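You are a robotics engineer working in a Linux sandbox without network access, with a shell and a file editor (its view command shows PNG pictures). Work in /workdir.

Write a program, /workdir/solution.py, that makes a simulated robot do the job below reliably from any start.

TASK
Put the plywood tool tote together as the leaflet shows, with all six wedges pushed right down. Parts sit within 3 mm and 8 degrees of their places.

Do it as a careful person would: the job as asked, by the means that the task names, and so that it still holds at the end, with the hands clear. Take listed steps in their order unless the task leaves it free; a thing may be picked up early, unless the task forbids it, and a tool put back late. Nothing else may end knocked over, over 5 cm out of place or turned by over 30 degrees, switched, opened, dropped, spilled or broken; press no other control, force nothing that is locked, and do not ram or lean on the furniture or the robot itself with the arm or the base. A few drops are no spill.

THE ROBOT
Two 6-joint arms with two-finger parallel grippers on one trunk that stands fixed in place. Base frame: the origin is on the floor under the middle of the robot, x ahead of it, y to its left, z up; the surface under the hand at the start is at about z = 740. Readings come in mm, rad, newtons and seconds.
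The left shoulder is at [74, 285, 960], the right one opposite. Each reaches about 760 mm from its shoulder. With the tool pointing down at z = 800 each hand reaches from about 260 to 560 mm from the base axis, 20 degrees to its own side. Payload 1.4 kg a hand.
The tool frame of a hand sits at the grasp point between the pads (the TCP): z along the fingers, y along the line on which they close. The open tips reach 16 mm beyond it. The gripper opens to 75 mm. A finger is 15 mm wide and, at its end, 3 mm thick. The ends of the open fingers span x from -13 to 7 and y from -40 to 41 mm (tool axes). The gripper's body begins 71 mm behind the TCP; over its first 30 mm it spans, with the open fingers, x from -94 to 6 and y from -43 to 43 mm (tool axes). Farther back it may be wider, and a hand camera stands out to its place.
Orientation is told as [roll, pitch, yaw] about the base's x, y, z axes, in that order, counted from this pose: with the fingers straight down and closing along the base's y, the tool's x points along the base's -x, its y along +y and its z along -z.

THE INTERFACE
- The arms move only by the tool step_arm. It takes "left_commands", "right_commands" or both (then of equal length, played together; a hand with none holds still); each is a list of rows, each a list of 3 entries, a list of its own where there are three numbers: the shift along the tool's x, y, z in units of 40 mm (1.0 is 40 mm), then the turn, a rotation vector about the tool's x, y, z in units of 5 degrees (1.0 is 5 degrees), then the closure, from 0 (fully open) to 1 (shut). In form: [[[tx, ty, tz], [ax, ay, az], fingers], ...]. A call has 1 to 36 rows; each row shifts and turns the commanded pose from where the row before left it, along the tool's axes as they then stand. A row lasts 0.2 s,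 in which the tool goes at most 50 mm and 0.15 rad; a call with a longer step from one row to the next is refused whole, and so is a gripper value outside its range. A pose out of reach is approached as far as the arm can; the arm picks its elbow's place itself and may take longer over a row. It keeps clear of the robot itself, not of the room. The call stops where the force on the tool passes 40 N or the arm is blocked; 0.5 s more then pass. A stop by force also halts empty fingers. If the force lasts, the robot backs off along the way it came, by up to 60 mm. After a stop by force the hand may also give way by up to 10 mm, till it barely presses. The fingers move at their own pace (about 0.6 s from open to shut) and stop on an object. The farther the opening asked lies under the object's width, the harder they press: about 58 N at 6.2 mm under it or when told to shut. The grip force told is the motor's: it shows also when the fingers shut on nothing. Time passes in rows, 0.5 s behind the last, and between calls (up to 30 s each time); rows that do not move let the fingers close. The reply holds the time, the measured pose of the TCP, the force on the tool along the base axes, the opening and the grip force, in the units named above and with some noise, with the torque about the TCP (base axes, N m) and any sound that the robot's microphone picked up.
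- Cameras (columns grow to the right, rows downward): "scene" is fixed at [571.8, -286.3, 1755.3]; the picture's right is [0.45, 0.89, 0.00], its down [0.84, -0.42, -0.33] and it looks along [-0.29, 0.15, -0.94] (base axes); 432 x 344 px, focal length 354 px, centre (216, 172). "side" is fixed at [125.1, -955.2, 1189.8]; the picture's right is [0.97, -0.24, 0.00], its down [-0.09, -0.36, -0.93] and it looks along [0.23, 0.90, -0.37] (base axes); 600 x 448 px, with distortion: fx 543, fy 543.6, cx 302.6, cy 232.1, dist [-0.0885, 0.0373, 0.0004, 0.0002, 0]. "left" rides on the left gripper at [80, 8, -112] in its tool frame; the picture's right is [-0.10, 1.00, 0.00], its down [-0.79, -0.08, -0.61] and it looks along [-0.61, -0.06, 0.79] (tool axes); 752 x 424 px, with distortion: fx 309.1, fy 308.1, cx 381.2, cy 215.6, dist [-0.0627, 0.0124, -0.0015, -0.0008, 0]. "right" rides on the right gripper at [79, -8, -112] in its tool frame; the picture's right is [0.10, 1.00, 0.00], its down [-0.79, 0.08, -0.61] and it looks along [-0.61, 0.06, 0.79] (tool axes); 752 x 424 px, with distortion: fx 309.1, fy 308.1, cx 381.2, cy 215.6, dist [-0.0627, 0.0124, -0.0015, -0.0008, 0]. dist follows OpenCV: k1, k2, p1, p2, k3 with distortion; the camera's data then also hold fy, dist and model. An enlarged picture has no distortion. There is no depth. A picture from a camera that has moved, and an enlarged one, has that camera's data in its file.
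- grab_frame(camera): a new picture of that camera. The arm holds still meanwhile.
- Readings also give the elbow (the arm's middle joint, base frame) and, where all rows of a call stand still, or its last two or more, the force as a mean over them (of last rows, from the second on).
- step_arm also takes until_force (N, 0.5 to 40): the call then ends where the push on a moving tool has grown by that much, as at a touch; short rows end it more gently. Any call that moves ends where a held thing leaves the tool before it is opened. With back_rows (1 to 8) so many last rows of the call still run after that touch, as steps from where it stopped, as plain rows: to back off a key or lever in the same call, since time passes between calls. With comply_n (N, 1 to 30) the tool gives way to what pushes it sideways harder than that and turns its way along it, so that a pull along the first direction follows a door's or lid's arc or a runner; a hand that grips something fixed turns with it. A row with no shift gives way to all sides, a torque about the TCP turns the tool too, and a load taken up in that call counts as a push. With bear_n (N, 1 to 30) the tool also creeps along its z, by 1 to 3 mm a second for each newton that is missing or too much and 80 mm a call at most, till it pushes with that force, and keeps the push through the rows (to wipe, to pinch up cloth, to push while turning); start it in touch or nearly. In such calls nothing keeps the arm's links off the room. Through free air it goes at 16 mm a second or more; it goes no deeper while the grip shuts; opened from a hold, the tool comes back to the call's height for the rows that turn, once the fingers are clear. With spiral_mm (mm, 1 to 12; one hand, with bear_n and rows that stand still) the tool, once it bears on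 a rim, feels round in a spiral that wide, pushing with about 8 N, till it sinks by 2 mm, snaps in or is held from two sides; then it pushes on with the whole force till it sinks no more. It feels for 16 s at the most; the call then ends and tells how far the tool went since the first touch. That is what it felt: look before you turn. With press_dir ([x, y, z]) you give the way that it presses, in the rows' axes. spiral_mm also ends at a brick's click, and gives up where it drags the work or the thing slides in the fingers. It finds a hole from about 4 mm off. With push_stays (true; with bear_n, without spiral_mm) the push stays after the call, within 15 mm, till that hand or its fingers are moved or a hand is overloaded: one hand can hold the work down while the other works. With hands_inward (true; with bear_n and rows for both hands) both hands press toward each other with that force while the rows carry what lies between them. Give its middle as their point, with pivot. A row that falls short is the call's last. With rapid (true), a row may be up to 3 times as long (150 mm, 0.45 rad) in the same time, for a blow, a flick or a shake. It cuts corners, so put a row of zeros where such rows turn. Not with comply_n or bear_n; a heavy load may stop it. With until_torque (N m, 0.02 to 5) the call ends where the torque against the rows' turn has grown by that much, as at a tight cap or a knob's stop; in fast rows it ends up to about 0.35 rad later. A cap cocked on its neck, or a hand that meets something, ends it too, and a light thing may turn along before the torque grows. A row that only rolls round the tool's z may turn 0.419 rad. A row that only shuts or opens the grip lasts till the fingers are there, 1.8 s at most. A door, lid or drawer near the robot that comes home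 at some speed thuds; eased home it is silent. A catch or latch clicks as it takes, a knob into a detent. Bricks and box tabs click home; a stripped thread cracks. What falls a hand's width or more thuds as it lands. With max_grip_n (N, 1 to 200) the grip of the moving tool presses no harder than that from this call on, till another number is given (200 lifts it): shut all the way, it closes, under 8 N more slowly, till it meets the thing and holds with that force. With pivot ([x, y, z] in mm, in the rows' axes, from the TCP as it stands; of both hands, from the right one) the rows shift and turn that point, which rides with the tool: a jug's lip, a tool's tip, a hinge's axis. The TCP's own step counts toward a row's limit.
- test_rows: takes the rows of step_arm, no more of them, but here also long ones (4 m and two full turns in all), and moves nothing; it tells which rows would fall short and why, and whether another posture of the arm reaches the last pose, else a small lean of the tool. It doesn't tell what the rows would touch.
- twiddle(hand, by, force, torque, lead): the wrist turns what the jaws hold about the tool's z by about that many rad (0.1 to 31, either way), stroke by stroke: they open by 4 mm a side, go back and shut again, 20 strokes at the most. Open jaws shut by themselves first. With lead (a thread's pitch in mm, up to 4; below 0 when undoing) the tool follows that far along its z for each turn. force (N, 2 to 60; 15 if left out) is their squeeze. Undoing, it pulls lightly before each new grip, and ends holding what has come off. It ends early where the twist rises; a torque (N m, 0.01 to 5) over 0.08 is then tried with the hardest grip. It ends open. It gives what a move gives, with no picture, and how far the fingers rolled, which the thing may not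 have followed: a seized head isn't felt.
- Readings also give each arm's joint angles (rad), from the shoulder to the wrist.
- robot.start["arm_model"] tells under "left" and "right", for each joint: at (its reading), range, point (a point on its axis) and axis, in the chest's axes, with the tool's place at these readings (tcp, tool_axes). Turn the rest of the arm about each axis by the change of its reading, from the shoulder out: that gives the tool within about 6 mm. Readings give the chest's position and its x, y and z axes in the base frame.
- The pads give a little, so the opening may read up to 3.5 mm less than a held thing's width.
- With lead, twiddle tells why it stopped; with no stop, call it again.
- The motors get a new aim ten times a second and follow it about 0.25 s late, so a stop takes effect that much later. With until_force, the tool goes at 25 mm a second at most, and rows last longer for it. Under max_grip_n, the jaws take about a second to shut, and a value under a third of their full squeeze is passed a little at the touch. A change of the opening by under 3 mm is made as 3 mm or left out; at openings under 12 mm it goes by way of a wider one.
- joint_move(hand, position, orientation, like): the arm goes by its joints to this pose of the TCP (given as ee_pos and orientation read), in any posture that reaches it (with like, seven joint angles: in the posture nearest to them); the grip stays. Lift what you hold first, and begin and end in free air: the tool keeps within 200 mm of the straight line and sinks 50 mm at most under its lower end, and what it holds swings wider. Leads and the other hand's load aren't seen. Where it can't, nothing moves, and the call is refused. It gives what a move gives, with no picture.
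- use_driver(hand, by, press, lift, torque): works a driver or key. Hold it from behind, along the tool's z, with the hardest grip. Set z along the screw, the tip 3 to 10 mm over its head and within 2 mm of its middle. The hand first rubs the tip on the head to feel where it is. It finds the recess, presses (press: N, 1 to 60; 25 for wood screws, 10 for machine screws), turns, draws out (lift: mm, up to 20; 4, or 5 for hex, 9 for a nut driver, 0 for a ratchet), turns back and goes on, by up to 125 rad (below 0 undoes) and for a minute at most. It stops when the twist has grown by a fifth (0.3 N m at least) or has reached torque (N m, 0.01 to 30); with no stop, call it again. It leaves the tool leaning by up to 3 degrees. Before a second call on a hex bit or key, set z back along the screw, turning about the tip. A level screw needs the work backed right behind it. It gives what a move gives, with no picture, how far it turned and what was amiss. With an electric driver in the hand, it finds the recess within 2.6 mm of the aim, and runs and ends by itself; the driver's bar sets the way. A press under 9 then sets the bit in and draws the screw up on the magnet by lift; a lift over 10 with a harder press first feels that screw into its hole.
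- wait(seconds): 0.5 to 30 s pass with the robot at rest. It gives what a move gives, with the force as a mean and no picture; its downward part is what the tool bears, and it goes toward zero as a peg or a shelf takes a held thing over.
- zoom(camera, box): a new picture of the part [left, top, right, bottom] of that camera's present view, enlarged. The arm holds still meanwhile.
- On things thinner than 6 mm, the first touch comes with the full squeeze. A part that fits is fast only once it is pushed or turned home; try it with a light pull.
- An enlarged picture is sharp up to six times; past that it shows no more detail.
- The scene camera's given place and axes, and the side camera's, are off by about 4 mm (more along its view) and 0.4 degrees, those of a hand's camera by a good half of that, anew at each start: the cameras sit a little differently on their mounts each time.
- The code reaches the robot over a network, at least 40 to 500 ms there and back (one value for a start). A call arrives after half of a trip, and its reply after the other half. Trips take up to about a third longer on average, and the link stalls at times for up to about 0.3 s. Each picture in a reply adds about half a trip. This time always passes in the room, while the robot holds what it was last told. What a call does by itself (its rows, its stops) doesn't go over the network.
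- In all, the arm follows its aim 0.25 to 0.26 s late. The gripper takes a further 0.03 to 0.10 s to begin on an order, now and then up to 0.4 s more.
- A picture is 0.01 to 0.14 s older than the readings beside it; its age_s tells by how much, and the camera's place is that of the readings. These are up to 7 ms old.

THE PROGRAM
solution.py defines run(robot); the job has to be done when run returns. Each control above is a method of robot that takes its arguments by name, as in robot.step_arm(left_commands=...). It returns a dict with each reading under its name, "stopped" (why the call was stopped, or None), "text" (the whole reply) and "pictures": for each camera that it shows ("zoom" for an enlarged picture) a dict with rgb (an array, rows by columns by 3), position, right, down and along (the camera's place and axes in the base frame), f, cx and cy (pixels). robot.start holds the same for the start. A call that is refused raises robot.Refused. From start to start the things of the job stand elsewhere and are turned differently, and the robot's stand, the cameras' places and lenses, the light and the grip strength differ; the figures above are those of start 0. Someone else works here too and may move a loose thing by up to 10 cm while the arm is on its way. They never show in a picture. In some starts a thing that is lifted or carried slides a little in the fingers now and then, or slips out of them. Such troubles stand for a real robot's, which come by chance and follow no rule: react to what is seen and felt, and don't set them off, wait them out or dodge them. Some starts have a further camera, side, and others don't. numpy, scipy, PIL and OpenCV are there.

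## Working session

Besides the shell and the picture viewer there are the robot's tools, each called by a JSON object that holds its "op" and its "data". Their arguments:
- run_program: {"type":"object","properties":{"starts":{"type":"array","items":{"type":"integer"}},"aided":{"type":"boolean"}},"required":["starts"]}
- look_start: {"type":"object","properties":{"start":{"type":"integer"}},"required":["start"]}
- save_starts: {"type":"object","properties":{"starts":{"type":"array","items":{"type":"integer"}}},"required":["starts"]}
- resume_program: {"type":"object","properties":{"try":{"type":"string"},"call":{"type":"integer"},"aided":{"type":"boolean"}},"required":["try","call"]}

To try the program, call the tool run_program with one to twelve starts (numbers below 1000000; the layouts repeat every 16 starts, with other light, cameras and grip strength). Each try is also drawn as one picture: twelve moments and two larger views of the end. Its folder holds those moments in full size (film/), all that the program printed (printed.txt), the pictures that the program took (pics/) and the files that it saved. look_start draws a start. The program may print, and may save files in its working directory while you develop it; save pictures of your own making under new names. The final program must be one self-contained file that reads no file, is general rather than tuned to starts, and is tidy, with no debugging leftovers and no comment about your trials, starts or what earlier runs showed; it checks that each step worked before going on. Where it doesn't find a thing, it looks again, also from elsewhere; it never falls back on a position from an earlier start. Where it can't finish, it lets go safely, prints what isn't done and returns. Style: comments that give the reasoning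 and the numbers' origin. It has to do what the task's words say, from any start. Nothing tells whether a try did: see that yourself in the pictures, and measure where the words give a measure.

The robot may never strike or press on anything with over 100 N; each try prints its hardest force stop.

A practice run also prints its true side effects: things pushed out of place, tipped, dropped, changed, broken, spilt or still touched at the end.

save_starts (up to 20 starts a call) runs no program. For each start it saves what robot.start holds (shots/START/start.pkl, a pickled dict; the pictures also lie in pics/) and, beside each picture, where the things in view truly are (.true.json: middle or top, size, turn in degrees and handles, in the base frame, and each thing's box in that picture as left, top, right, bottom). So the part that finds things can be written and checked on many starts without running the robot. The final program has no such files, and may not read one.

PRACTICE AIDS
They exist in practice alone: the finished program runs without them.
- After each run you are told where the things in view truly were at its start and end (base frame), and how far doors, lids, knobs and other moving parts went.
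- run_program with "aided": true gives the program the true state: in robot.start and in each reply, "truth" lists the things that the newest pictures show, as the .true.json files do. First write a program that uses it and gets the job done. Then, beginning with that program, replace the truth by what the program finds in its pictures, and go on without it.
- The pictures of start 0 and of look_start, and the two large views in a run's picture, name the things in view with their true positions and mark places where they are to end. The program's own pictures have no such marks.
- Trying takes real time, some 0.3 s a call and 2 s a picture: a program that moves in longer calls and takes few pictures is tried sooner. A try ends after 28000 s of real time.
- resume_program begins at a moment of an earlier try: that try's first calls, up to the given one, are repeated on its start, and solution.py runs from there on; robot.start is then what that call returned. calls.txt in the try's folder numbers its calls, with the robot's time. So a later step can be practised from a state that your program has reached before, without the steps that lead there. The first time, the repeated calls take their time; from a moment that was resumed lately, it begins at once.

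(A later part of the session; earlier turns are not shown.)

```bash
cd /workdir; cat src/g_bench.py
```

```text
# ---------------------------------------------------------------------------
# The bench: what is known to be on it, looking at it, and moving over it
# ---------------------------------------------------------------------------

# What the joints' clearances leave a built-in part: mm along and degrees about its own axes.
# The bar has no shoulders, and slides lengthwise at a touch.
PLAY = {END: ((0.5, 0.5, 0), (0.3, 0, 0.3)), SIDE: ((0.5, 0.6, 0.2), (0.7, 0, 0.3)), DIVIDER: ((0.6, 0.6, 0.2), (0.7, 0, 0.4)),
        BAR: ((3.0, 0.6, 0.4), (0, 0, 0.3)), WEDGE: ((0.4, 0.3, 0.3), (0, 0, 0))}


def clearance(centres, radii, bodies, most=30.0, table=True):
    """The room, up to most, between each ball (poses, balls) and the table or any of the bodies."""
    points, radii = centres.reshape(-1, 3), np.tile(radii, len(centres))
    room = np.minimum(points[:, 2] - TABLE - radii, most) if table else np.full(len(points), float(most))
    low, high = points.min(0) - most - radii.max(), points.max(0) + most + radii.max()
    for body in bodies:
        T, shape = body.T, body.shape
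        middle = apply(T, shape.middle)
        if norm(middle - np.clip(middle, low, high)) < shape.radius:
            local = apply(inv(T), points)
            near = np.maximum(shape.low - local, local - shape.high).max(1) - radii < most
            if near.any():
                room[near] = np.minimum(room[near], shape.distance(local[near]) - radii[near])
    return room.reshape(centres.shape[:2])


def travel_time(a, b):
    """A rough measure, in rad, of the way between angles."""
    return (np.abs(a - b) * (1.5, 1.5, 1.2, 1, 1, 1)).max(-1)


class Bench:
    def __init__(self, robot):
        start = robot.start
        self.robot = robot
        self.arms = left, right = Arm(robot, "left"), Arm(robot, "right")
        left.other, right.other = right, left
        self.scene = Body("scene", None, camera_pose(start["pictures"]["scene"]))
        self.lenses = {name: lens_of(start["pictures"][name]) for name in ("scene", "left", "right")}
        self.trunk = Body("trunk", TRUNK, pose(start["chest position"]), margin=5)
        for camera in (self.scene, left.camera, right.camera):
            camera.tan = usual_tan(Picture(start["pictures"][camera.name], camera))
        self.things = []
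        self.floor = self.block = self.rest = self.bar = None
        self.walls = []         # what the arms keep behind at either side of the table
        self.table_top = None   # the least and the greatest x and y at which the table surely is
        self.steps = []         # the seats of each step of the leaflet
        self.waiting = None     # a part that has been put down only to be taken in another grip
        self.missing = []       # parts that have gone astray, each where it was last known
        self.doubted = set()    # things that a picture has not shown in their place
        self.random = np.random.default_rng(0)

    # Looking

    def group(self, root):
        return [thing for thing in self.things if thing.rides_on(root)]

    def hiders(self):
        return self.things + [self.trunk] + self.arms[0].bodies + self.arms[1].bodies

    def zoom_box(self, camera, points, margin):
        """The part of the camera's picture that holds the points with margin mm around them."""
        whole = Picture(self.lenses[camera.name], camera)
        pixels, depth = whole.project(np.atleast_2d(points))
        low, high = pixels.min(0), pixels.max(0)
        share = ((high - low + 2 * margin * whole.f / max(depth.min(), 50)) / whole.size).max()
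        half = np.clip(share, 1 / 6, 1) * whole.size / 2        # a picture is sharp up to six times
        middle = np.clip((low + high) / 2, half, whole.size - half)
        return np.r_[middle - half, middle + half].round()

    def picture(self, camera, points=None, margin=30):
        if points is None:
            return Picture(self.robot.grab_frame(camera=camera.name)["pictures"][camera.name], camera)
        box = self.zoom_box(camera, points, margin).astype(int).tolist()
        return Picture(self.robot.zoom(camera=camera.name, box=box)["pictures"]["zoom"], camera)

    def imagined(self, camera, points=None, margin=30):
        lens = self.lenses[camera.name]
        if points is not None:
            box = self.zoom_box(camera, points, margin)
            times = lens["size"][0] / (box[2] - box[0])
            lens = {"f": lens["f"] * times, "cx": (lens["cx"] - box[0]) * times, "cy": (lens["cy"] - box[1]) * times,
                    "size": lens["size"]}
        return Picture(lens, camera)

    def in_view(self, pictures):
        return [thing for thing in self.things if thing.shape is not LEAFLET and any(
            p.within(*p.project(apply(thing.T, thing.shape.outline))).sum() > 3 for p in pictures)]

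    def count_seen(self, picture, body):
        """How many of the body's edge points the picture should show."""
        return len(Fit([picture], [body], self.hiders(), {}, 0)._points(picture)[0])

    def freedoms(self, pictures, shown, free):
        """Besides the free bodies, the hands are loose, the tote's parts have their play, and
        the things on the table are a little loose even where nothing has moved them."""
        bases = {t: on_table(1.5, 0.75) if np.abs(t.T[2, :3]).max() > 1 - 1e-9 else loose(1.5, 1.0)       # the latter leans on something
                 for t in self.things if t.parent is None and any(s.rides_on(t) for s in shown)}
        bases.update({t: loose(*PLAY[t.shape], t.T) for t in shown if t.home is not None})
        bases.update({a.hand: a.looseness() for a in self.arms if a.held in shown or any(p.camera is a.camera for p in pictures)})
        return {**bases, **free}

    def fit(self, pictures, free=None, tries=2):
        """Puts the hands, the free bodies and all else in view where the pictures show them."""
        shown, free = self.in_view(pictures), free or {}
        if not shown:
            raise Trouble("nothing known is in view")
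        for part in shown:
            if part.home is not None and part not in free:
                part.local = part.home
        bases = self.freedoms(pictures, shown, free)
        fit = Fit(pictures, shown, self.hiders(), bases, tries)
        pushed = {root: self.pushed_to(fit, root) for root in bases if root in self.things and root.parent is None}
        if any(T is not None for T in pushed.values()):
            fit.undo()
            for root, T in pushed.items():
                root.T = root.T if T is None else T
            fit = Fit(pictures, shown, self.hiders(), bases, tries)
        for arm in self.arms:
            if arm.hand in bases:
                arm.learn(bases[arm.hand], *fit.result(arm.hand))
        if self.bar in shown and self.bar.home is not None and self.bar not in free and fit.result(self.bar)[1][0, 0] < 0.25 ** 2:
            self.bar.home = shifted(self.bar.home, X * (self.bar.local - self.bar.home)[0, 3])      # its slide is seen clearly
        if fit.agrees(shown, 100, 0.65):        # a fit that is good as a whole also shows what has gone from its place
            self.doubted |= {t for t in shown if fit.seen(t)[0] >= 25 and fit.seen(t)[1] < 0.35}
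            self.doubted -= {t for t in shown if fit.agrees([t], 25, 0.6)}
        return fit

    def pushed_to(self, fit, root):
        """Where a thing is, if the fit found few of its edges and clearly more are found up to 30 mm away.
        A few edges, or far ones, also fit in wrong places, so the new place has to be fixed to about a mm."""
        group = [thing for thing in fit.shown if thing.rides_on(root)]
        count, share = fit.seen(*group)
        if count < 25 or share > 0.7:
            return None
        wider = Fit(fit.pictures, group, self.hiders(), {root: on_table(11, 25 if root.shape is WEDGE else 4)}, 4)
        T = root.T
        wider.undo()
        sure = np.prod(wider.seen(*group)) > count * share + 15 and np.diag(wider.spread)[:2].max() < 0.11 ** 2
        return T if sure and wider.agrees(group, 25, max(share + 0.15, 0.62)) else None

    # Moving

    def obstacles(self, arm, but=(), other=True):
        bodies = [t for t in self.things if t is not arm.held and t not in but] + [self.trunk] + self.walls
        return bodies + arm.other.bodies if other else [b for b in bodies if b is not arm.other.held]

    def room(self, arm, q, bodies, table=True):
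        """The least room round the arm and what it holds, at each of the angles q."""
        return clearance(*arm.balls(q, arm.opening), bodies, table=table).min(1)

    def raised(self, arm, q, height):
        """Angles that have the hand so much higher, drawn in as far as that needs."""
        T = forward(q, arm.foot)[0]
        inward = unit((arm.foot - T[:3, 3]) * (1, 1, 0))
        tried = inverse(np.array([shifted(T, height * Z + back * inward) for back in range(0, 200, 20)]), arm.foot)
        good = spare(tried) > min(spare(q), 5 * DEG) - DEG
        return tried[good.argmax()] if good.any() else q

    def escape(self, arm, q, bodies):
        """Steps of a few mm out of a tight place, each the best of many for room and height, till 45 mm are free."""
        def merit(qs):
            room = clearance(*arm.balls(qs, arm.opening), bodies, 50).min(1)
            return room + 0.25 * forward(qs, arm.foot)[0][:, 2, 3], room

        steps = [q]
        while len(steps) < 25 and merit(steps[-1][None])[1][0] < 45:
            tried = steps[-1] + self.random.uniform(-1, 1, (120, 6)) * np.array([1, 1, 1.5, 2, 2, 3]) * DEG
            tried = np.vstack([steps[-1], tried[spare(tried) > min(spare(steps[-1]), 3 * DEG)]])
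            steps.append(tried[merit(tried)[0].argmax()])
        return steps

    def room_below(self, arm, q, bodies, share=1.0):
        """The room round the held part at each of the angles q, were it to slide by that share of the grip's depth."""
        points = carried(arm.true_pose(q) @ arm.held.local, arm.held.shape.outline[::2])
        points = np.hstack([points - k * share * min(arm.grasp["depth"], 85) * Z for k in (0.5, 1)])
        return clearance(points, np.zeros(points.shape[1]), bodies).min(1)

    def is_clear(self, arm, corners, bodies, sag=0.0):
        """Whether the way through the corners keeps 20 mm clear, or gains room from where it begins and ends. Except
        while it is lifted or lowered there, a held part also has to stay clear if it slides by the share sag."""
        path = np.vstack([corners[0]] + [np.linspace(a, b, int(travel_time(a, b) / (2.5 * DEG)) + 2)[1:]
                                         for a, b in zip(corners, corners[1:])])
        gone = np.r_[0, np.cumsum(travel_time(path[1:], path[:-1]))]
        if arm.held:        # if it slips out, it is to fall onto the table
            places = (forward(path, arm.foot)[0] @ arm.held.local)[:, :2] @ (*arm.held.shape.middle, 1)
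            if places[:, 0].min() < min(places[0, 0], places[-1, 0], self.table_top[0, 0] + 70) - 15:
                return False
            between = np.minimum(norm(places - places[0], axis=1), norm(places - places[-1], axis=1)) > 25
            if sag and between.any() and self.room_below(arm, path[between], bodies, sag).min() < 3:
                return False
        room = self.room(arm, path, bodies)
        return (room >= np.minimum(np.minimum(room[0] + 60 * gone, room[-1] + 60 * (gone[-1] - gone)), 20) - 1).all()

    def route(self, arm, goal, bodies):
        """Corners of a free way by the joints, or None. The straight way is tried first, then ever
        higher ones; then the same from outside the tight places at either end, and with detours."""
        for sag, tight in [(1, False), (0.5, False)] * bool(arm.held) + [(0, False), (0, True)]:
            if self.is_clear(arm, [arm.q, goal], bodies, sag):
                return [goal]
            out, back = (self.escape(arm, q, bodies) if tight else [q] for q in (arm.q, goal))
            ways = [[out[-1], self.raised(arm, out[-1], a), self.raised(arm, back[-1], b), back[-1]]
                    for a, b in itertools.product((0, 50, 110, 190), repeat=2)]
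            detours = [way[:2] + [(way[1] + way[2]) / 2 + self.random.normal(0, (0.35, 0.4, 0.3, 0.4, 0.4, 0.5))] + way[2:]
                       for way in ways * 12 * tight]
            for options in (ways, [way for way in detours if spare(way[2]) > 0.1]):
                for way in sorted(options, key=lambda w: travel_time(np.array(w[1:]), np.array(w[:-1])).sum()):
                    if self.is_clear(arm, way, bodies, sag):
                        say("      route sag", sag, tight)
                        return out[1:] + way[1:-1] + back[::-1]
        return None

    def go_by(self, arm, corners):
        if not corners:
            raise Trouble(f"the {arm.side} arm has no free way")
        bodies = self.obstacles(arm)
        must(arm.follow(corners, lambda qs: np.minimum(
            self.room(arm, qs, bodies), 15 + self.room_below(arm, qs, bodies).clip(0) if arm.held else np.inf)))

    def ready(self, arm, opening):
        """Sets the opening for the empty hand's next move. If it is close to something, it first backs off as it is."""
        bodies = self.obstacles(arm)
        if clearance(*arm.balls(arm.q, max(opening, arm.opening)), bodies).min() < 12:
            say("      back off", arm.side, self.room(arm, arm.q, bodies).round())
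            self.go_by(arm, self.escape(arm, arm.q, bodies))
        arm.opening = opening

    def travel(self, arm, goal, unseen=()):
        """Takes the arm to the angles, after sending the other away if that is in the way."""
        bodies = self.obstacles(arm) + list(unseen)
        corners = self.room(arm, goal, arm.other.bodies, table=False)[0] > 20 and self.route(arm, goal, bodies)
        if not corners and not arm.other.busy:
            self.park(arm.other)
            corners = self.route(arm, goal, bodies)
        self.go_by(arm, corners)

    def park(self, arm, swing=15):
        """Draws the arm in with the fingers down, 280 mm over the table, swung so far to its own side."""
        goal = np.array([arm.sign * swing, -20, 105, 85, 0, 0]) * DEG
        if arm.held:        # with a load it stays over the table, as far to that side as it can
            options = DEG * np.array([(arm.sign * a, -20 + 15 * k, 105 - 11 * k, 85 - 13 * k, 0, 0)
                                      for a in range(60, -31, -10) for k in range(5)])
            places = (forward(options, arm.foot)[0] @ arm.held.local @ (*arm.held.shape.middle, 1))[:, :2]
            able = ((places > self.table_top[0] + 70) & (places < self.table_top[1] - 70)).all(1)
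            able &= self.room(arm, options, self.obstacles(arm)) > 25
            goal = options[able.argmax()] if able.any() else arm.q
        else:
            self.ready(arm, arm.opening)
        if travel_time(arm.q, goal) > 4 * DEG:
            self.go_by(arm, self.route(arm, goal, self.obstacles(arm)))

    def viewpoints(self, arm, point, near, far, lowest):
        """Angles at which the hand's camera has the point in the free part of its picture."""
        count = 6000
        low, high = (-np.pi, lowest * DEG, -np.pi, -20 * DEG, -22 * DEG), (np.pi, np.pi / 2, np.pi, 0, 22 * DEG)
        azimuth, height, spin, tip, pan = self.random.uniform(low, high, (count, 5)).T
        toward = Rotation.from_euler("ZYZ", np.c_[azimuth, np.pi / 2 + height, spin])
        T = np.tile(np.eye(4), (count, 1, 1))
        T[:, :3, :3] = (toward * Rotation.from_euler("XY", np.c_[tip, pan])).as_matrix()
        T[:, :3, 3] = point - toward.apply(Z) * self.random.uniform(near, far, (count, 1))
        q = arm.reach(T @ inv(arm.camera.local))
        return q[spare(q) > 10 * DEG]

    def best_of(self, arm, options, is_free, cost, count=30):
        """Of the first options that are free, taken by their nearness, the one whose cost
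        is least while the arm is imagined there."""
        way = travel_time(options, arm.q)
        order = np.argsort(way + self.random.uniform(0, 1.5, len(way)))
        best, rated = (np.inf, None), 0
        for chunk in np.array_split(order[:1200], 40):
            for k in chunk[is_free(options[chunk])] if len(chunk) and rated < count else []:
                arm.show(options[k])
                best = min(best, (cost() + 0.15 * way[k], k), key=lambda b: b[0])
                rated += 1
        arm.show(arm.q, arm.aim - arm.q)
        return None if best[1] is None else options[best[1]]

    def go_and_see(self, arm, points, near, far, lowest=45, unknown=0):
        """Brings the hand's camera to where it sees most of the points. Things not found yet may be so high."""
        def missed():
            view = self.imagined(arm.camera)
            seen = view.within(*view.project(points), 15) & unhidden(arm.camera.T[:3, 3], points, self.hiders())
            return 4 * (1 - seen.mean())

        if not arm.held:
            self.ready(arm, 75)
        unseen = [Body("", Shape([box(150, 900, -700, 700, TABLE - 50, TABLE + unknown)]))] if unknown else []
        bodies = self.obstacles(arm, other=arm.other.busy) + unseen
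        q = self.best_of(arm, self.viewpoints(arm, points.mean(0), near, far, lowest),
                         lambda qs: self.room(arm, qs, bodies) > 25, missed, 60)
        if q is None:
            raise Trouble(f"the {arm.side} camera can't get a view")
        self.travel(arm, q, unseen)
        return self.picture(arm.camera)
```

```bash
cd /workdir; sed -n 1,260p src/i_plan.py
```

```text
# ---------------------------------------------------------------------------
# Choosing a hand and a grasp
# ---------------------------------------------------------------------------

# T is the hand in the part's frame and width the part's between the pads; come and span are the same
# before the fingers shut. They come and go wider than the part by gape. Depth is the way from where
# the fingertips first pass the part.
GRASP = np.dtype([("T", float, (4, 4)), ("width", float), ("come", float, (4, 4)), ("span", float),
                  ("gape", float), ("depth", float), ("cost", float)])


def pinches(shape, tips, axis, width, leans, cost, down=-Z, gape=16.0):
    """Grasps that close along axis with the fingertips at one of the tips, turned about that axis
    by leans (degrees) from the direction down. Those are left out where the part is in the hand's way."""
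    grasps = []
    for tip, lean, y in itertools.product(np.array(tips, float), leans, (axis, -axis)):
        z = rot(axis * lean * DEG) @ down
        backs = np.arange(160.0)
        depth = backs[shape.distance(tip - np.outer(backs, z)) < 5].max()
        T = pose(tip - FINGERTIP * z, np.c_[cross(y, z), y, z])
        grasps.append((T, width, T, width, gape, depth, cost(tip, lean)))
    grasps = np.array(grasps, GRASP)
    centres, radii = hand_balls(width + 2.0, len(grasps))
    room = shape.distance(carried(grasps["T"], centres).reshape(-1, 3)).reshape(len(grasps), -1) - 1.2 * radii
    return grasps[room.min(1) > 0.5]


def bar_grasps(axis, width, down, depth, rolls):
    """Far out the hand can only point outward, so it may come rolled round the bar. The shutting
    pads roll the bar flat, unless they come within some 13 degrees of its diagonal."""
    flat = pinches(BAR, [x * X + depth * down for x in (-124, 124)], axis, width, range(-60, 61, 10),
                   lambda tip, lean: abs(lean) / 100 + 0.2 - depth / 30, down)
    grasps, rolls = np.tile(flat, len(rolls)), np.repeat(rolls, len(flat)) * DEG
    grasps["come"][:, :3] = Rotation.from_rotvec(np.outer(rolls, X)).as_matrix() @ grasps["T"][:, :3]
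    grasps["span"] = width * np.cos(rolls) + (36 - width) * np.abs(np.sin(rolls))
    grasps["cost"] += 2 * np.abs(rolls)
    return grasps


def edge_grasps(shape, xs, z, axis, width, gape):
    return np.concatenate([pinches(shape, [(x, 2 * s, z) for x in xs], axis, width, range(-50, 51, 10),
                                   lambda tip, lean: abs(lean) / 60 + abs(tip[0]) / 150 + 3 / gape, s * Y, gape) for s in (1, -1)])


def face_grasps(shape):
    """Pinches of a panel's two faces from any side, 10 to 40 mm in from its edge."""
    grid = np.array([(x, 0, z) for x in np.arange(-100, 101, 20) for z in np.arange(13, 150, 28)], float)
    grasps = pinches(shape, grid[shape.distance(grid) < -4], Y, 9, range(0, 360, 30), lambda tip, lean: 0.5 + norm(tip - shape.middle) / 50)
    return grasps[(grasps["depth"] > 15) & (grasps["depth"] < 45)]


def backed(hands, way):
    """Hand poses drawn back along the fingers."""
    hands = hands.copy()
    hands[..., :3, 3] -= np.asarray(way)[..., None] * hands[..., :3, 2]
    return hands


def upright(tip, lean):
    return tip[2] / 60 + abs(tip[0]) / 60 + abs(lean) / 100


# The fingertips touch first, so they are put near the line of the push that seats the part.
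GRASPS = {
    FLOOR: pinches(FLOOR, [(x, y, 24) for x in (-131, 131) for y in (-TENON_Y, TENON_Y)], Y, 26, range(-60, 61, 10),
                   lambda tip, lean: abs(lean) / 100),
    END: pinches(END, [(0, 0, z) for z in (70, 85, 100)], Y, 9, range(-50, 51, 10), upright),
    # Far out the hand has to lean out of a side's plane; it then holds the tooth between the two upper slots.
    SIDE: np.concatenate([pinches(SIDE, [(x, 0, z) for x in (-60, 0, 60) for z in (22, 32)], Y, 9, range(-60, 61, 10), upright),
                          pinches(SIDE, [(0, 0, 39)], X, 56.6, range(-55, 56, 5), lambda tip, lean: 1.2 + abs(lean) / 50, gape=5.5)]),
    DIVIDER: pinches(DIVIDER, [(0, 0, 22), (0, 0, 32)], Y, 9, range(-60, 61, 10), upright),
    BAR: np.concatenate([bar_grasps(Y, 20, -Z, 6, [0, -13, 13, -26, 26]), bar_grasps(Y, 20, -Z, 1, [0]),
                         bar_grasps(Z, 16, Y, 6, [-22, -30, -38]), bar_grasps(Z, 16, -Y, 6, [22, 30, 38])]),
    WEDGE: np.concatenate([pinches(WEDGE, [(x, 0, z) for x in (-3, 0, 3) for z in (10, 16)], Y, 16, range(-100, 101, 5),
                                   lambda tip, lean: tip[2] / 30 + abs(tip[0]) / 10),
                           pinches(WEDGE, [(0, y, z) for y in (-3, 0, 3) for z in (10, 16)], X, 12, range(-130, 131, 5),
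                                   lambda tip, lean: tip[2] / 30 + abs(tip[1]) / 10)] +
                          # One that lies close to something may have to be taken by either end of its head.
                          [pinches(WEDGE, [(0, 0, 3), (0, 0, 23)], axis, width, [s * a for s in (1, -1) for a in range(70, 131, 10)],
                                   lambda tip, lean: 1.2) for axis, width in ((Y, 16), (X, 12))])}
# A fallen part is taken wherever it can be, and then passed to the other hand. If it lies flat that is by its
# edges, 2.5 mm over the table; where it is too wide for that, a finger goes into a slot or a mortise.
SPARE_GRASPS = {
    END: np.concatenate([face_grasps(END), edge_grasps(END, (-30, 30), 11.6, Z, 23.2, 8),
                         edge_grasps(END, (-70.25, 70.25), 80, X, 19.5, 5.5)]),
    SIDE: np.concatenate([face_grasps(SIDE), edge_grasps(SIDE, (-75, -55, 0, 55, 75), 27, Z, 54, 16),
                          edge_grasps(SIDE, [0], 43, X, 56.6, 5.5), edge_grasps(SIDE, (-115.25, 115.25), 11, X, 11.5, 5.5)]),
    DIVIDER: np.concatenate([face_grasps(DIVIDER), edge_grasps(DIVIDER, (-40, 40), 27, Z, 54, 16),
                             edge_grasps(DIVIDER, (-66.25, 66.25), 11, X, 11.5, 5.5)]),
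    BAR: np.concatenate([edge_grasps(BAR, (-80, 0, 80), 0, Z, 16, 16),
                         pinches(BAR, [(x, 0, -4) for x in (-80, 0, 80)], Y, 20, range(-50, 51, 10), lambda tip, lean: abs(lean) / 60)])}
HOVER = 35.0    # how far from the part they wait for the first look

# For each kind of seat: the part's points that have to meet their openings, the mm left to go
# at each such meeting, and the newtons that push it home, try after try.
JOINTS = {"end": ([(-TENON_Y, 0, 30), (TENON_Y, 0, 30)], [38], (5, 7, 8)),
          "wedge": ([(0, 0, -SHANK)], [SHANK], (12, 18, 26)),
          "side": ([(-END_X, 0, 0), (END_X, 0, 0)], [54, 27], (4, 8, 14)),
          "divider": ([(-SIDE_Y, 0, 0), (SIDE_Y, 0, 0)], [54, 27], (4, 8, 14)),
          "bar": ([(138, 0, 0)], [247, 38], (0, 0, 0, 0, 0)),
          "block": ([(0, 0, -SHANK)], [SHANK], (2, 5)),
          "holder": ([(-30, 0, 0), (30, 0, 0)], [16], (2, 5)),
          "rest": ([(-70, 0, 0), (70, 0, 0)], [0], (1.5,)),
          "table": ([(0, 0, 0)], [0], (1.5,))}
# A part may go in askew, which gains the arm 4 mm of reach a degree, and be let go before it
# binds. The height that it turns about; then degrees of tilt and of yaw, and the mm left to go.
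WEDGE_ASKEW = (-5, [(tilt, yaw, min(abs(tilt) + 1.3 * abs(yaw), 14) * (abs(tilt) > 3 or yaw != 0))
                    for tilt in (-3, 0, 3, 6, 9, 12) for yaw in (0, -4, 4, -8, 8)])
ASKEW = {"wedge": WEDGE_ASKEW, "block": WEDGE_ASKEW, "bar": (0, [(0, 0, 0), (2, 0, 0), (4, 0, 0)]),
         "rest": (0, [(0, 0, 0), (0, 0, 4)] + [(s * tilt, 0, tilt / 8) for tilt in (13, 26, 35) for s in (1, -1)])}
# What the ends sweep as they go on, with room for the hands, in the floor's frame.
BUILDING_ROOM = Shape([box(-182, 182, -96, 96, -100, 250)])


class Seat:
    """Where a part belongs on a body, and the straight way (in that body's axes) by which it gets there."""

    def __init__(self, kind, shape, on, local, way=-Z, left=0.0, cost=0.0):
        self.kind, self.shape, self.on, self.local, self.way = kind, shape, on, local, way
        keys, self.gates, self.pushes = JOINTS[kind]
        self.keys = np.array(keys, float) * (np.sign(local[:3, 0] @ way) if kind == "bar" else 1)
        self.depth, self.left, self.cost = self.gates[0], left, cost
        self.part, self.tries = None, 0

    def is_done(self):
        """Whether the part is right in and, if it is the bar, hasn't slid by over 2 mm since."""
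        return self.part is not None and self.part.home is not None and abs((self.part.home - self.local)[0, 3]) < 2.3

    def aside(self):
        """Where a part waits beside its way in: an end clear of the table, a wedge clear of the end."""
        return 8.0 * Z * (self.kind == "end") + 6 * np.sign(self.local[0, 3]) * self.on.T[:3, 0] * (self.kind == "wedge")

    def facing(self, part):
        """The seat, straight, for the part the way round that it is."""
        return max(self.ways()[:2], key=lambda way: np.trace(way.at()[:3, :3].T @ part.T[:3, :3]))

    def direction(self):
        return self.on.T[:3, :3] @ self.way

    def at(self, short=0.0):
        return shifted(self.on.T @ self.local, -short * self.direction())

    def ways(self):
        """The seat with the part either way round, straight first and then ever more askew."""
        height, options = ASKEW.get(self.kind, (0, [(0, 0, 0)]))
        outward = np.sign(self.on.T[0, 1]) * X      # turning about this swings the part's foot away from the robot
        ways = []
        for tilt, yaw, left in options:
            turn = (outward * tilt + Z * yaw) * DEG
            T = twisted(self.local, np.r_[0, 0, 0, turn], apply(self.local, height * Z))
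            cost = abs(tilt) / (5 if self.depth else 20) + abs(yaw) / 4 + 0.5 * bool(left)
            way = rot(turn) @ self.way if self.depth else self.way
            ways += [Seat(self.kind, self.shape, self.on, T @ half, way, left, cost) for half in (np.eye(4), HALF_TURN)]
        return sorted(ways, key=lambda way: way.cost)


class Planner(Survey):
    def strain(self, arm, hands, opening, bodies, allow):
        """How ill each hand pose suits the arm: near 0 with room all round, infinite where it doesn't fit.
        The margins that are asked for shrink as allow goes from 0 to 1."""
        cost = np.full(len(hands), np.inf)
        q = arm.reach(hands)
        left = spare(q) / DEG
        able = left > 5 - 4 * allow
        if able.any():
            centres, radii = arm.balls(q[able], np.broadcast_to(opening, len(hands))[able], load=False)
            # The fingertips are placed by sight; farther from them, errors of angle add up.
            need = 1.2 + 0.06 * norm(centres - carried(hands[able], FINGERTIP * Z[None]), axis=2)
            room = (clearance(centres, radii, bodies) - np.minimum(need, 14)).min(1)
            cost[able] = np.where(room > -2.5 * allow, np.exp(-np.maximum(room, -3) / 4), np.inf) + 1.5 * np.exp(-(left[able] - 5) / 10)
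        return cost

    def rate(self, arm, stages, bodies, allow=0.0):
        """The worst strain over the stages, each hand poses and openings."""
        worst = np.zeros(len(stages[0][0]))
        for hands, opening in stages:
            k = np.isfinite(worst)
            if k.any():
                worst[k] = np.maximum(worst[k], self.strain(arm, hands[k], np.broadcast_to(opening, len(k))[k], bodies, allow))
        return worst

    def downward(self, count, lean):
        """Random hand poses at the origin, with the fingers within so many degrees of straight down."""
        hands = np.tile(np.eye(4), (count, 1, 1))
        angles = self.random.uniform((-180, 180 - lean, -180), 180, (count, 3))
        hands[:, :3, :3] = Rotation.from_euler("ZYZ", angles, degrees=True).as_matrix()
        return hands

    def is_blind(self, arm, hands, point, bodies):
        """At which of the hand poses the bodies hide the point from the hand's camera."""
        return ~unhidden(point, (hands @ arm.camera.local)[:, :3, 3], bodies)

    def rate_taking(self, arm, part, grasps, allow=0.0):
        hands, wide = part.T @ grasps["come"], grasps["span"] + grasps["gape"]
        stages = [(backed(hands, share * (grasps["depth"] + HOVER)), wide) for share in (0, 1, 0.33, 0.67)]
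        stages += [(shifted(hands, up * Z), grasps["width"]) for up in (15, 30)]
        bodies = self.obstacles(arm, [part], other=False)
        costs = self.rate(arm, stages, bodies, allow)
        if part.shape is WEDGE:     # it is small enough to be hidden altogether
            costs += sum(2.5 * self.is_blind(arm, poses, apply(part.T, 16 * Z) + 4 * Z, bodies) for poses, _ in stages[:2])
        return costs

    def rate_seating(self, arm, part, way, grasps, allow=0.0):
        hands = way.at(way.left) @ grasps["T"]
        stages = [(backed(hands, share * (grasps["depth"] + 15)), grasps["width"] + grasps["gape"]) for share in (0, 1, 0.5)]
        stages += [(way.at(short) @ grasps["T"], grasps["width"]) for short in np.linspace(way.left, way.depth + 15, 4)[1:]]
        bodies = self.obstacles(arm, [part], other=False)
        costs = self.rate(arm, stages, bodies, allow)
        if way.kind in ("wedge", "block"):
            # The camera should see the tip over its hole; within 20 degrees of the wedge's axis the head hides it.
            over = way.at(SHANK + 6)
            eyes = (grasps["T"] @ arm.camera.local)[:, :3, 3] + SHANK * Z
            costs += 1.5 * self.is_blind(arm, over @ grasps["T"], apply(over, -SHANK * Z), bodies)
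            costs += 0.6 * (eyes[:, 2] > np.cos(20 * DEG) * norm(eyes, axis=1))
        if way.kind in ("end", "bar"):      # these go in from the side, where something may stand
            path = np.array([way.at(short) for short in np.arange(0, way.depth + 30, 8)])
            points = carried(path, part.shape.outline[::3])
            strangers = [body for body in bodies if not body.rides_on(way.on)]
            costs += np.inf if clearance(points, np.zeros(points.shape[1]), strangers, table=False).min() < 0 else 0
        if way.kind == "end":       # held by its very top, it would tip under the push
            costs[grasps["T"][:, 2] @ (0, 0, FINGERTIP, 1) > 112] = np.inf
        if way.kind == "bar":       # it is pushed from its rear end, and in a grip in which it can't roll
            costs[(grasps["T"][:, 0, 3] * way.keys[0, 0] > 0) | (grasps["span"] > grasps["width"] + 3.5)] = np.inf
        return 1.5 * costs + way.cost

    def shunning(self, arm, hands):
        """A cost for hand poses within some 50 mm and 20 degrees of one at which a move has failed."""
        costs = np.zeros(len(hands))
        for T in arm.failures:
            squared_angle = 3 - (hands[:, :3, :3] * T[:3, :3]).sum((1, 2))
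            costs += 2.5 * np.exp(-(norm(hands[:, :3, 3] - T[:3, 3], axis=1) / 50) ** 2 - squared_angle / (20 * DEG) ** 2)
        return costs

    def plan(self, parts, seats, allow=0.0):
        """For each part and seat that one grip can join: cost, arm, grasp, and the way into the seat."""
        plans, grasps = {}, GRASPS[seats[0].shape] if seats else None
        takings = [np.array([self.rate_taking(arm, part, grasps, allow) + self.shunning(arm, part.T @ grasps["come"]) for part in parts])
                   + grasps["cost"] for arm in self.arms] if parts and seats else []
        for seat in seats:
            for way in seat.ways():
                for arm, taking in zip(self.arms, takings):
                    # Grasps that can't better any plan so far are not rated.
                    best = np.array([plans.get((part, seat), (np.inf,))[0] for part in parts])
                    able = (taking + way.cost + 0.5 < np.minimum(best, best.min() + 3)[:, None]).any(0)
                    if able.any():
                        costs = (taking[:, able] + self.rate_seating(arm, parts[0], way, grasps[able], allow) +
                                 self.shunning(arm, way.at() @ grasps["T"][able]))
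                        for part, row, least in zip(parts, costs, best):
                            if row.min() < least:
                                plans[part, seat] = (row.min(), arm, grasps[able][row.argmin()], way)
        return plans

    def hole_seats(self):
        return [Seat("block", WEDGE, self.block, inv(self.block.T) @ T) for T in self.free_holes()]

    def seats(self):
        """The leaflet's steps 2 to 7; within a step the order is free, and the bar may go in from either end."""
        floor, across = self.floor, rot(Z * np.pi / 2)
        return [[Seat("end", END, floor, pose((s * END_X, 0, 0), across), -s * X) for s in (1, -1)],
                [Seat("wedge", WEDGE, floor, pose((s * HOLE_X, t * TENON_Y, DECK_Z))) for s in (1, -1) for t in (1, -1)],
```

```bash
cd /workdir; sed -n 260,490p src/i_plan.py
```

```text
                [Seat("wedge", WEDGE, floor, pose((s * HOLE_X, t * TENON_Y, DECK_Z))) for s in (1, -1) for t in (1, -1)],
                [Seat("side", SIDE, floor, pose((0, s * SIDE_Y, DECK_Z))) for s in (-1, 1)],
                [Seat("divider", DIVIDER, floor, pose((s * DIVIDER_X, 0, DECK_Z), across)) for s in (1, -1)],
                [Seat("bar", BAR, floor, pose((0, 0, WINDOW_Z)), s * X) for s in (1, -1)],
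                [Seat("wedge", WEDGE, self.bar, pose((s * HOLE_X, 0, 8))) for s in (1, -1)]]

    def is_wedged(self, seat):
        """Whether a wedge holds the end of the tote that the seat is at."""
        return any(wedge.is_done() and wedge.local[0, 3] * seat.local[0, 3] > 0 for wedge in self.steps[1])

    def spare_parts(self, shape):
        return [part for part in self.of(shape) if not any(seat.part is part for step in self.steps for seat in step)]

    def open_seats(self):
        """What is left of the first step that isn't done."""
        for step in self.steps:
            todo = [seat for seat in step if not seat.is_done()]
            if len(todo) > (step[0].kind == "bar"):
                return todo
        return []

    def rest_seats(self):
        """Places to lay the bar down: on the table, or on its rest."""
        places = [Body("table", None, T) for T in self.clearings(BAR, LIES[BAR][:1])[:25]]
        return [Seat("rest", BAR, place, np.eye(4)) for place in places] + [Seat("rest", BAR, self.rest, pose(27 * Z))]

    def table_seats(self, lies):
        return [Seat("table", WEDGE, Body("table"), T) for T in self.clearings(WEDGE, lies)[:90]]

    def clearings(self, shape, lies):
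        """Poses on the table that are well away from all else and from the tote to come."""
        low, high = self.table_top
        places = self.random.uniform((*low, -np.pi), (600, high[1], np.pi), (int(25 * shape.radius), 3))
        poses = np.array([pose((x, y, TABLE + height), rot(Z * yaw) @ R)
                          for (x, y, yaw), (R, height) in zip(places, itertools.cycle(lies))])
        points = carried(poses, shape.outline[::3])
        bodies = self.things + [self.trunk, Body("", BUILDING_ROOM, self.floor.T)]
        room = clearance(points, np.zeros(points.shape[1]), bodies, table=False).min(1)
        return poses[(room > 25) & ((points[..., :2] > low) & (points[..., :2] < high)).all((1, 2))]

    def places_to_lay(self, shape):
        """Lists of places where a part can be put down and taken anew, the safer ones first."""
        if shape is WEDGE:
            return [self.hole_seats(), self.table_seats(WEDGE_LIES[:1]), self.table_seats(WEDGE_LIES[1:])]
        if shape is BAR:
            return [self.rest_seats()]
        return [[Seat("holder", shape, holder, pose((along * (shape.high[0] - 48), y, 9)))       # both ribs still hold it
                 for holder, y, along in itertools.product(self.of(HOLDER), HOLDER_SLOTS.values(), (0, -1, 1))
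                 if not any(panel.parent is holder and abs(panel.local[1, 3] - y) < 20 for panel in self.things)]]

    def plan_among(self, things, *arguments):
        """The plans that there would be if these things stood on the bench."""
        now, self.things = self.things, things
        try:
            return self.plan(*arguments)
        finally:
            self.things = now

    def by_way_of(self, parts, stops, seats, allow, things):
        """The first of two moves that bring a part to one of the seats, with a change of grip at one of the stops."""
        moves, tried = [], set()
        for (part, stop), plan in sorted(self.plan(parts, stops, allow).items(), key=lambda item: item[1][0]):
            if stop not in tried and len(moves) < 4 and len(tried) < 30:
                tried.add(stop)
                others = [thing for thing in things if thing is not part]
                onward = self.plan_among(others, [Body(part.name, part.shape, stop.at())], seats, allow)
                moves += [(plan[0] + min(o[0] for o in onward.values()), (part, stop) + plan)] if onward else []
        return min(moves, key=lambda move: move[0])[1] if moves else None

    def meeting(self, arm, part, lie, seats):
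        """Where the arm, with the part at that pose in its hand, can pass it to the other hand in a grip
        that suits one of the seats: the arm's angles, the other's grasp and the seat. Or None."""
        other, grasps = arm.other, GRASPS[part.shape]
        seating = np.array([np.min([self.rate_seating(other, part, way, grasps) for way in seat.ways()], 0) for seat in seats])
        able = np.isfinite(seating.min(0))
        grasps, seating = grasps[able], seating[:, able]

        def costs():
            hands, wide = arm.hand.T @ lie @ grasps["come"], grasps["span"] + grasps["gape"]
            stages = [(backed(hands, share * (grasps["depth"] + HOVER)), wide) for share in (0, 1)] + [(shifted(hands, 30 * Z), wide)]
            rated = self.rate(other, stages, self.obstacles(other, [part], other=False)) + seating.min(0) + grasps["cost"]
            giver = arm.bodies + [Body("", body.shape, shifted(body.T, -50 * arm.hand.T[:3, 2])) for body in (arm.hand, arm.stalk)]
            for (poses, _), least in zip(stages, (12, 25)):
                k = np.isfinite(rated)
                if k.any():
                    room = clearance(*other.balls(other.reach(poses[k]), wide[k]), giver, 40, table=False).min(1)
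                    rated[k] += np.where(room > least, np.exp((least - room) / 8), np.inf)
            return rated + self.shunning(other, hands)

        # Over the table, between the shoulders, and so high that the part clears the tote whichever way it hangs.
        near = self.table_top[0, 0]
        middles = self.random.uniform((near + 60, -100, TABLE + 280), (near + 220, 100, TABLE + 380), (3000, 3))
        poses = np.tile(np.eye(4), (len(middles), 1, 1))
        poses[:, :3, :3] = Rotation.from_quat(self.random.normal(size=(len(middles), 4))).as_matrix()
        poses[:, :3, 3] = middles - poses[:, :3, :3] @ part.shape.middle
        options = arm.reach(poses @ inv(lie))
        bodies = self.obstacles(arm, [part], other=False)
        q = self.best_of(arm, options[spare(options) > 15 * DEG], lambda qs: self.room(arm, qs, bodies) > 25,
                         lambda: costs().min(), 100) if able.any() else None
        if q is None:
            return None
        arm.show(q)
        k = costs().argmin()
        arm.show(arm.q, arm.aim - arm.q)
        return q, grasps[k], seats[seating[:, k].argmin()]

    def passing_move(self, parts, seats, allow):
        """A move that takes a part only to pass it on; it has no way into the seat."""
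        grasps = np.concatenate([GRASPS[parts[0].shape], SPARE_GRASPS[parts[0].shape]])
        for part, arm in itertools.product(parts, self.arms):
            costs = self.rate_taking(arm, part, grasps, allow) + grasps["cost"] + self.shunning(arm, part.T @ grasps["come"])
            for k in np.argsort(costs + self.random.uniform(0, 1, len(costs)))[:6]:     # the chance gives them variety
                meeting = costs[k] < np.inf and self.meeting(arm, part, inv(grasps["T"][k]), seats)
                if meeting:
                    return part, meeting[2], costs[k], arm, grasps[k], None
        return None

    def tidying_move(self, allow):
        """Loose wedges go into their block first: there they are out of the ends' way,
        can't be knocked over, and stand as the seats want them."""
        wedges = [w for w in self.spare_parts(WEDGE) if w.parent is not self.block and w is not self.waiting]
        holes = self.hole_seats()
        plans = self.plan(wedges, holes, allow)
        if plans:
            key = min(plans, key=lambda k: plans[k][0])
            return key + plans[key]
        # One that lies badly is laid down at a better angle, from where it goes into a hole or at least onto its tip.
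        return wedges and (self.by_way_of(wedges, self.table_seats(WEDGE_LIES), holes, allow, self.things) or
                           self.by_way_of(wedges, self.table_seats(WEDGE_LIES[1:]), self.table_seats(WEDGE_LIES[:1])[:30], allow, self.things))

    def floor_costs(self, poses):
        """How ill each pose of the floor suits the work. By the ratings of the seats, the hands do best where it lies
        square to the robot, near its middle and some 400 mm out; and the fingers need 18 mm beside a wedge."""
        x, y = poses[:, :2, 3].T
        costs = np.maximum((385 - x) / 25, (x - 430) / 70).clip(0) ** 2 + (y / 110) ** 2 + (poses[:, 0, 0] / (6 * DEG)) ** 2
        for thing in self.things:
            if not any(thing.rides_on(body) for body in (self.floor, self.arms[0].hand, self.arms[1].hand)):
                points = carried(inv(poses) @ thing.T, thing.shape.outline[::2])
                room = BUILDING_ROOM.distance(points.reshape(-1, 3)).reshape(len(poses), -1).min(1)
                costs += np.minimum((18 * (thing.shape is WEDGE) - room).clip(0) / 14, 3) ** 2
        return costs

    def sliding_move(self, gain):
        """Arm, handle, grasp and the floor's new pose, if sliding the tote lowers the floor's cost by gain.
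        It is drawn by a tenon or a wedged end; an end without a wedge would stay behind if it were pulled."""
        now, tote = self.floor.T, self.group(self.floor)
        ways = self.random.uniform(-0.1, 1.1, (1500, 6)) * difference(flat_pose(400, 0, TABLE, np.pi / 2), now) * (1, 1, 0, 0, 0, 1)
        ways[:, :2] += self.random.normal(0, 15, (len(ways), 2))
        costs = self.floor_costs(np.array([twisted(now, way) for way in ways])) + (norm(ways[:, :3], axis=1) / 150) ** 2
        handles = [self.floor]
        for seat in self.steps[0]:
            if self.is_wedged(seat):
                handles += [seat.part] if seat.part else []
            elif seat.part:
                costs[ways[:, :3] @ seat.direction() > 1] = np.inf
        outline = np.vstack([apply(body.T, body.shape.outline[::2]) for body in tote])
        for k in np.argsort(costs)[[0, 3, 8, 20, 45, 90, 180, 360]]:      # ever smaller gains, as the best may be out of reach
            if costs[k] > self.floor_costs(now[None])[0] - gain:
                break
            moves = np.array([twisted(now, ways[k] * share) for share in np.linspace(0, 1, 7)]) @ inv(now)
            room = clearance(carried(moves, outline), np.zeros(len(outline)), self.obstacles(self.arms[0], tote, False), table=False).min(1)
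            best = self.best_handle(handles, moves[3::3], tote) if room.min() > min(room[0] - 1, 8) else (np.inf,)
            if best[0] < 5:
                say("SLIDE", ways[k][:2].round(), round(ways[k][5] / DEG), "cost", self.floor_costs(now[None]).round(1), costs[k].round(1), best[1].side, best[2].name, round(best[0], 1))
                return *best[1:], moves[-1] @ now
        return None

    def best_handle(self, handles, moves, drawn):
        """Cost, arm, handle and grasp with which the drawn things are best taken through the moves."""
        options = []
        for arm, part in itertools.product([arm for arm in self.arms if not arm.held], handles):
            grasps = np.concatenate([GRASPS[BAR], SPARE_GRASPS[BAR]]) if part is self.bar else GRASPS[part.shape].copy()
            grasps["come"], grasps["span"] = grasps["T"], grasps["width"]       # a built-in part can't roll
            hands, wide = part.T @ grasps["T"], grasps["width"] + grasps["gape"]
            stages = [(backed(move @ hands, back), wide) for move in moves for back in (0, grasps["depth"] + 15)]
            rated = (self.rate_taking(arm, part, grasps, 0.3) + grasps["cost"] + self.shunning(arm, hands) +
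                     self.rate(arm, stages, self.obstacles(arm, drawn, other=False), 0.3))
            options.append((rated.min(), arm, part, grasps[rated.argmin()]))
        return min(options, key=lambda option: option[0], default=(np.inf,))

    def clearing_move(self, allow):
        """The bar is moved while it can be reached, if the tote will hide it."""
        if any(seat.part for seat in self.steps[0]):
            return None
        later = [Body("", seat.shape, seat.local, seat.on) for step in self.steps[:4] for seat in step]
        later += [thing for thing in self.things if thing.shape not in (END, SIDE, DIVIDER)]
        if not self.plan_among(later, [self.bar], self.steps[4], allow):
            return self.by_way_of([self.bar], self.rest_seats(), self.steps[4], allow, later)
        return None

    def fallen_panels(self):
        return [thing for thing in self.things if thing.shape in HOLDER_SLOTS and thing.parent is None]

    def building_move(self, allow):
        todo = self.open_seats()
        parts = self.spare_parts(todo[0].shape)
        parts = [part for part in parts if part in self.fallen_panels()] or parts       # it may lie on the tote or on other parts
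        plans = self.plan(parts, todo, allow)
        # A change of grip comes first if without it a seat would get no part, or a part that is needed no seat.
        bare = [seat for seat in todo if not any((part, seat) in plans for part in parts)]
        idle = [part for part in parts if not any((part, seat) in plans for seat in todo)]
        if not plans or (len(parts) == len(todo) and (bare or idle)):
            move, places = None, self.places_to_lay(todo[0].shape)
            for stops in places:
                move = move or self.by_way_of(idle or parts, stops, bare or todo, allow, self.things)
            if todo[0].shape is not WEDGE:      # a wedge is too small for two hands
                move = move or self.passing_move(idle or parts, bare or todo, allow)
                lying = [part for part in parts if part.T[2, 2] < 0.7]
                move = move or (self.passing_move(lying, places[0], allow) if lying else None)
            self.waiting = move and move[0]
            if move or not plans:
                return move
        if len(parts) < len(todo):
            key = min(plans, key=lambda k: plans[k][0])
        else:
            # Of the best way to share the parts out, the hardest move comes first, while there is most room;
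            # but each end gets a wedge before either gets its second.
            shares = min(itertools.permutations(parts, len(todo)),
                         key=lambda share: sum(plans.get(key, (20,))[0] for key in zip(share, todo)))
            key = max((key for key in zip(shares, todo) if key in plans),
                      key=lambda k: (k[1] in self.steps[1] and not self.is_wedged(k[1]), plans[k][0]))
        return key + plans[key]

    def first_move(self, *kinds):
        """Part, seat, cost, arm, grasp and way, or None. Narrower margins are taken only where the full ones give nothing."""
        return next(filter(None, (kind(allow) for kind, allow in itertools.product(kinds, (0.0, 0.6)))), None)
```

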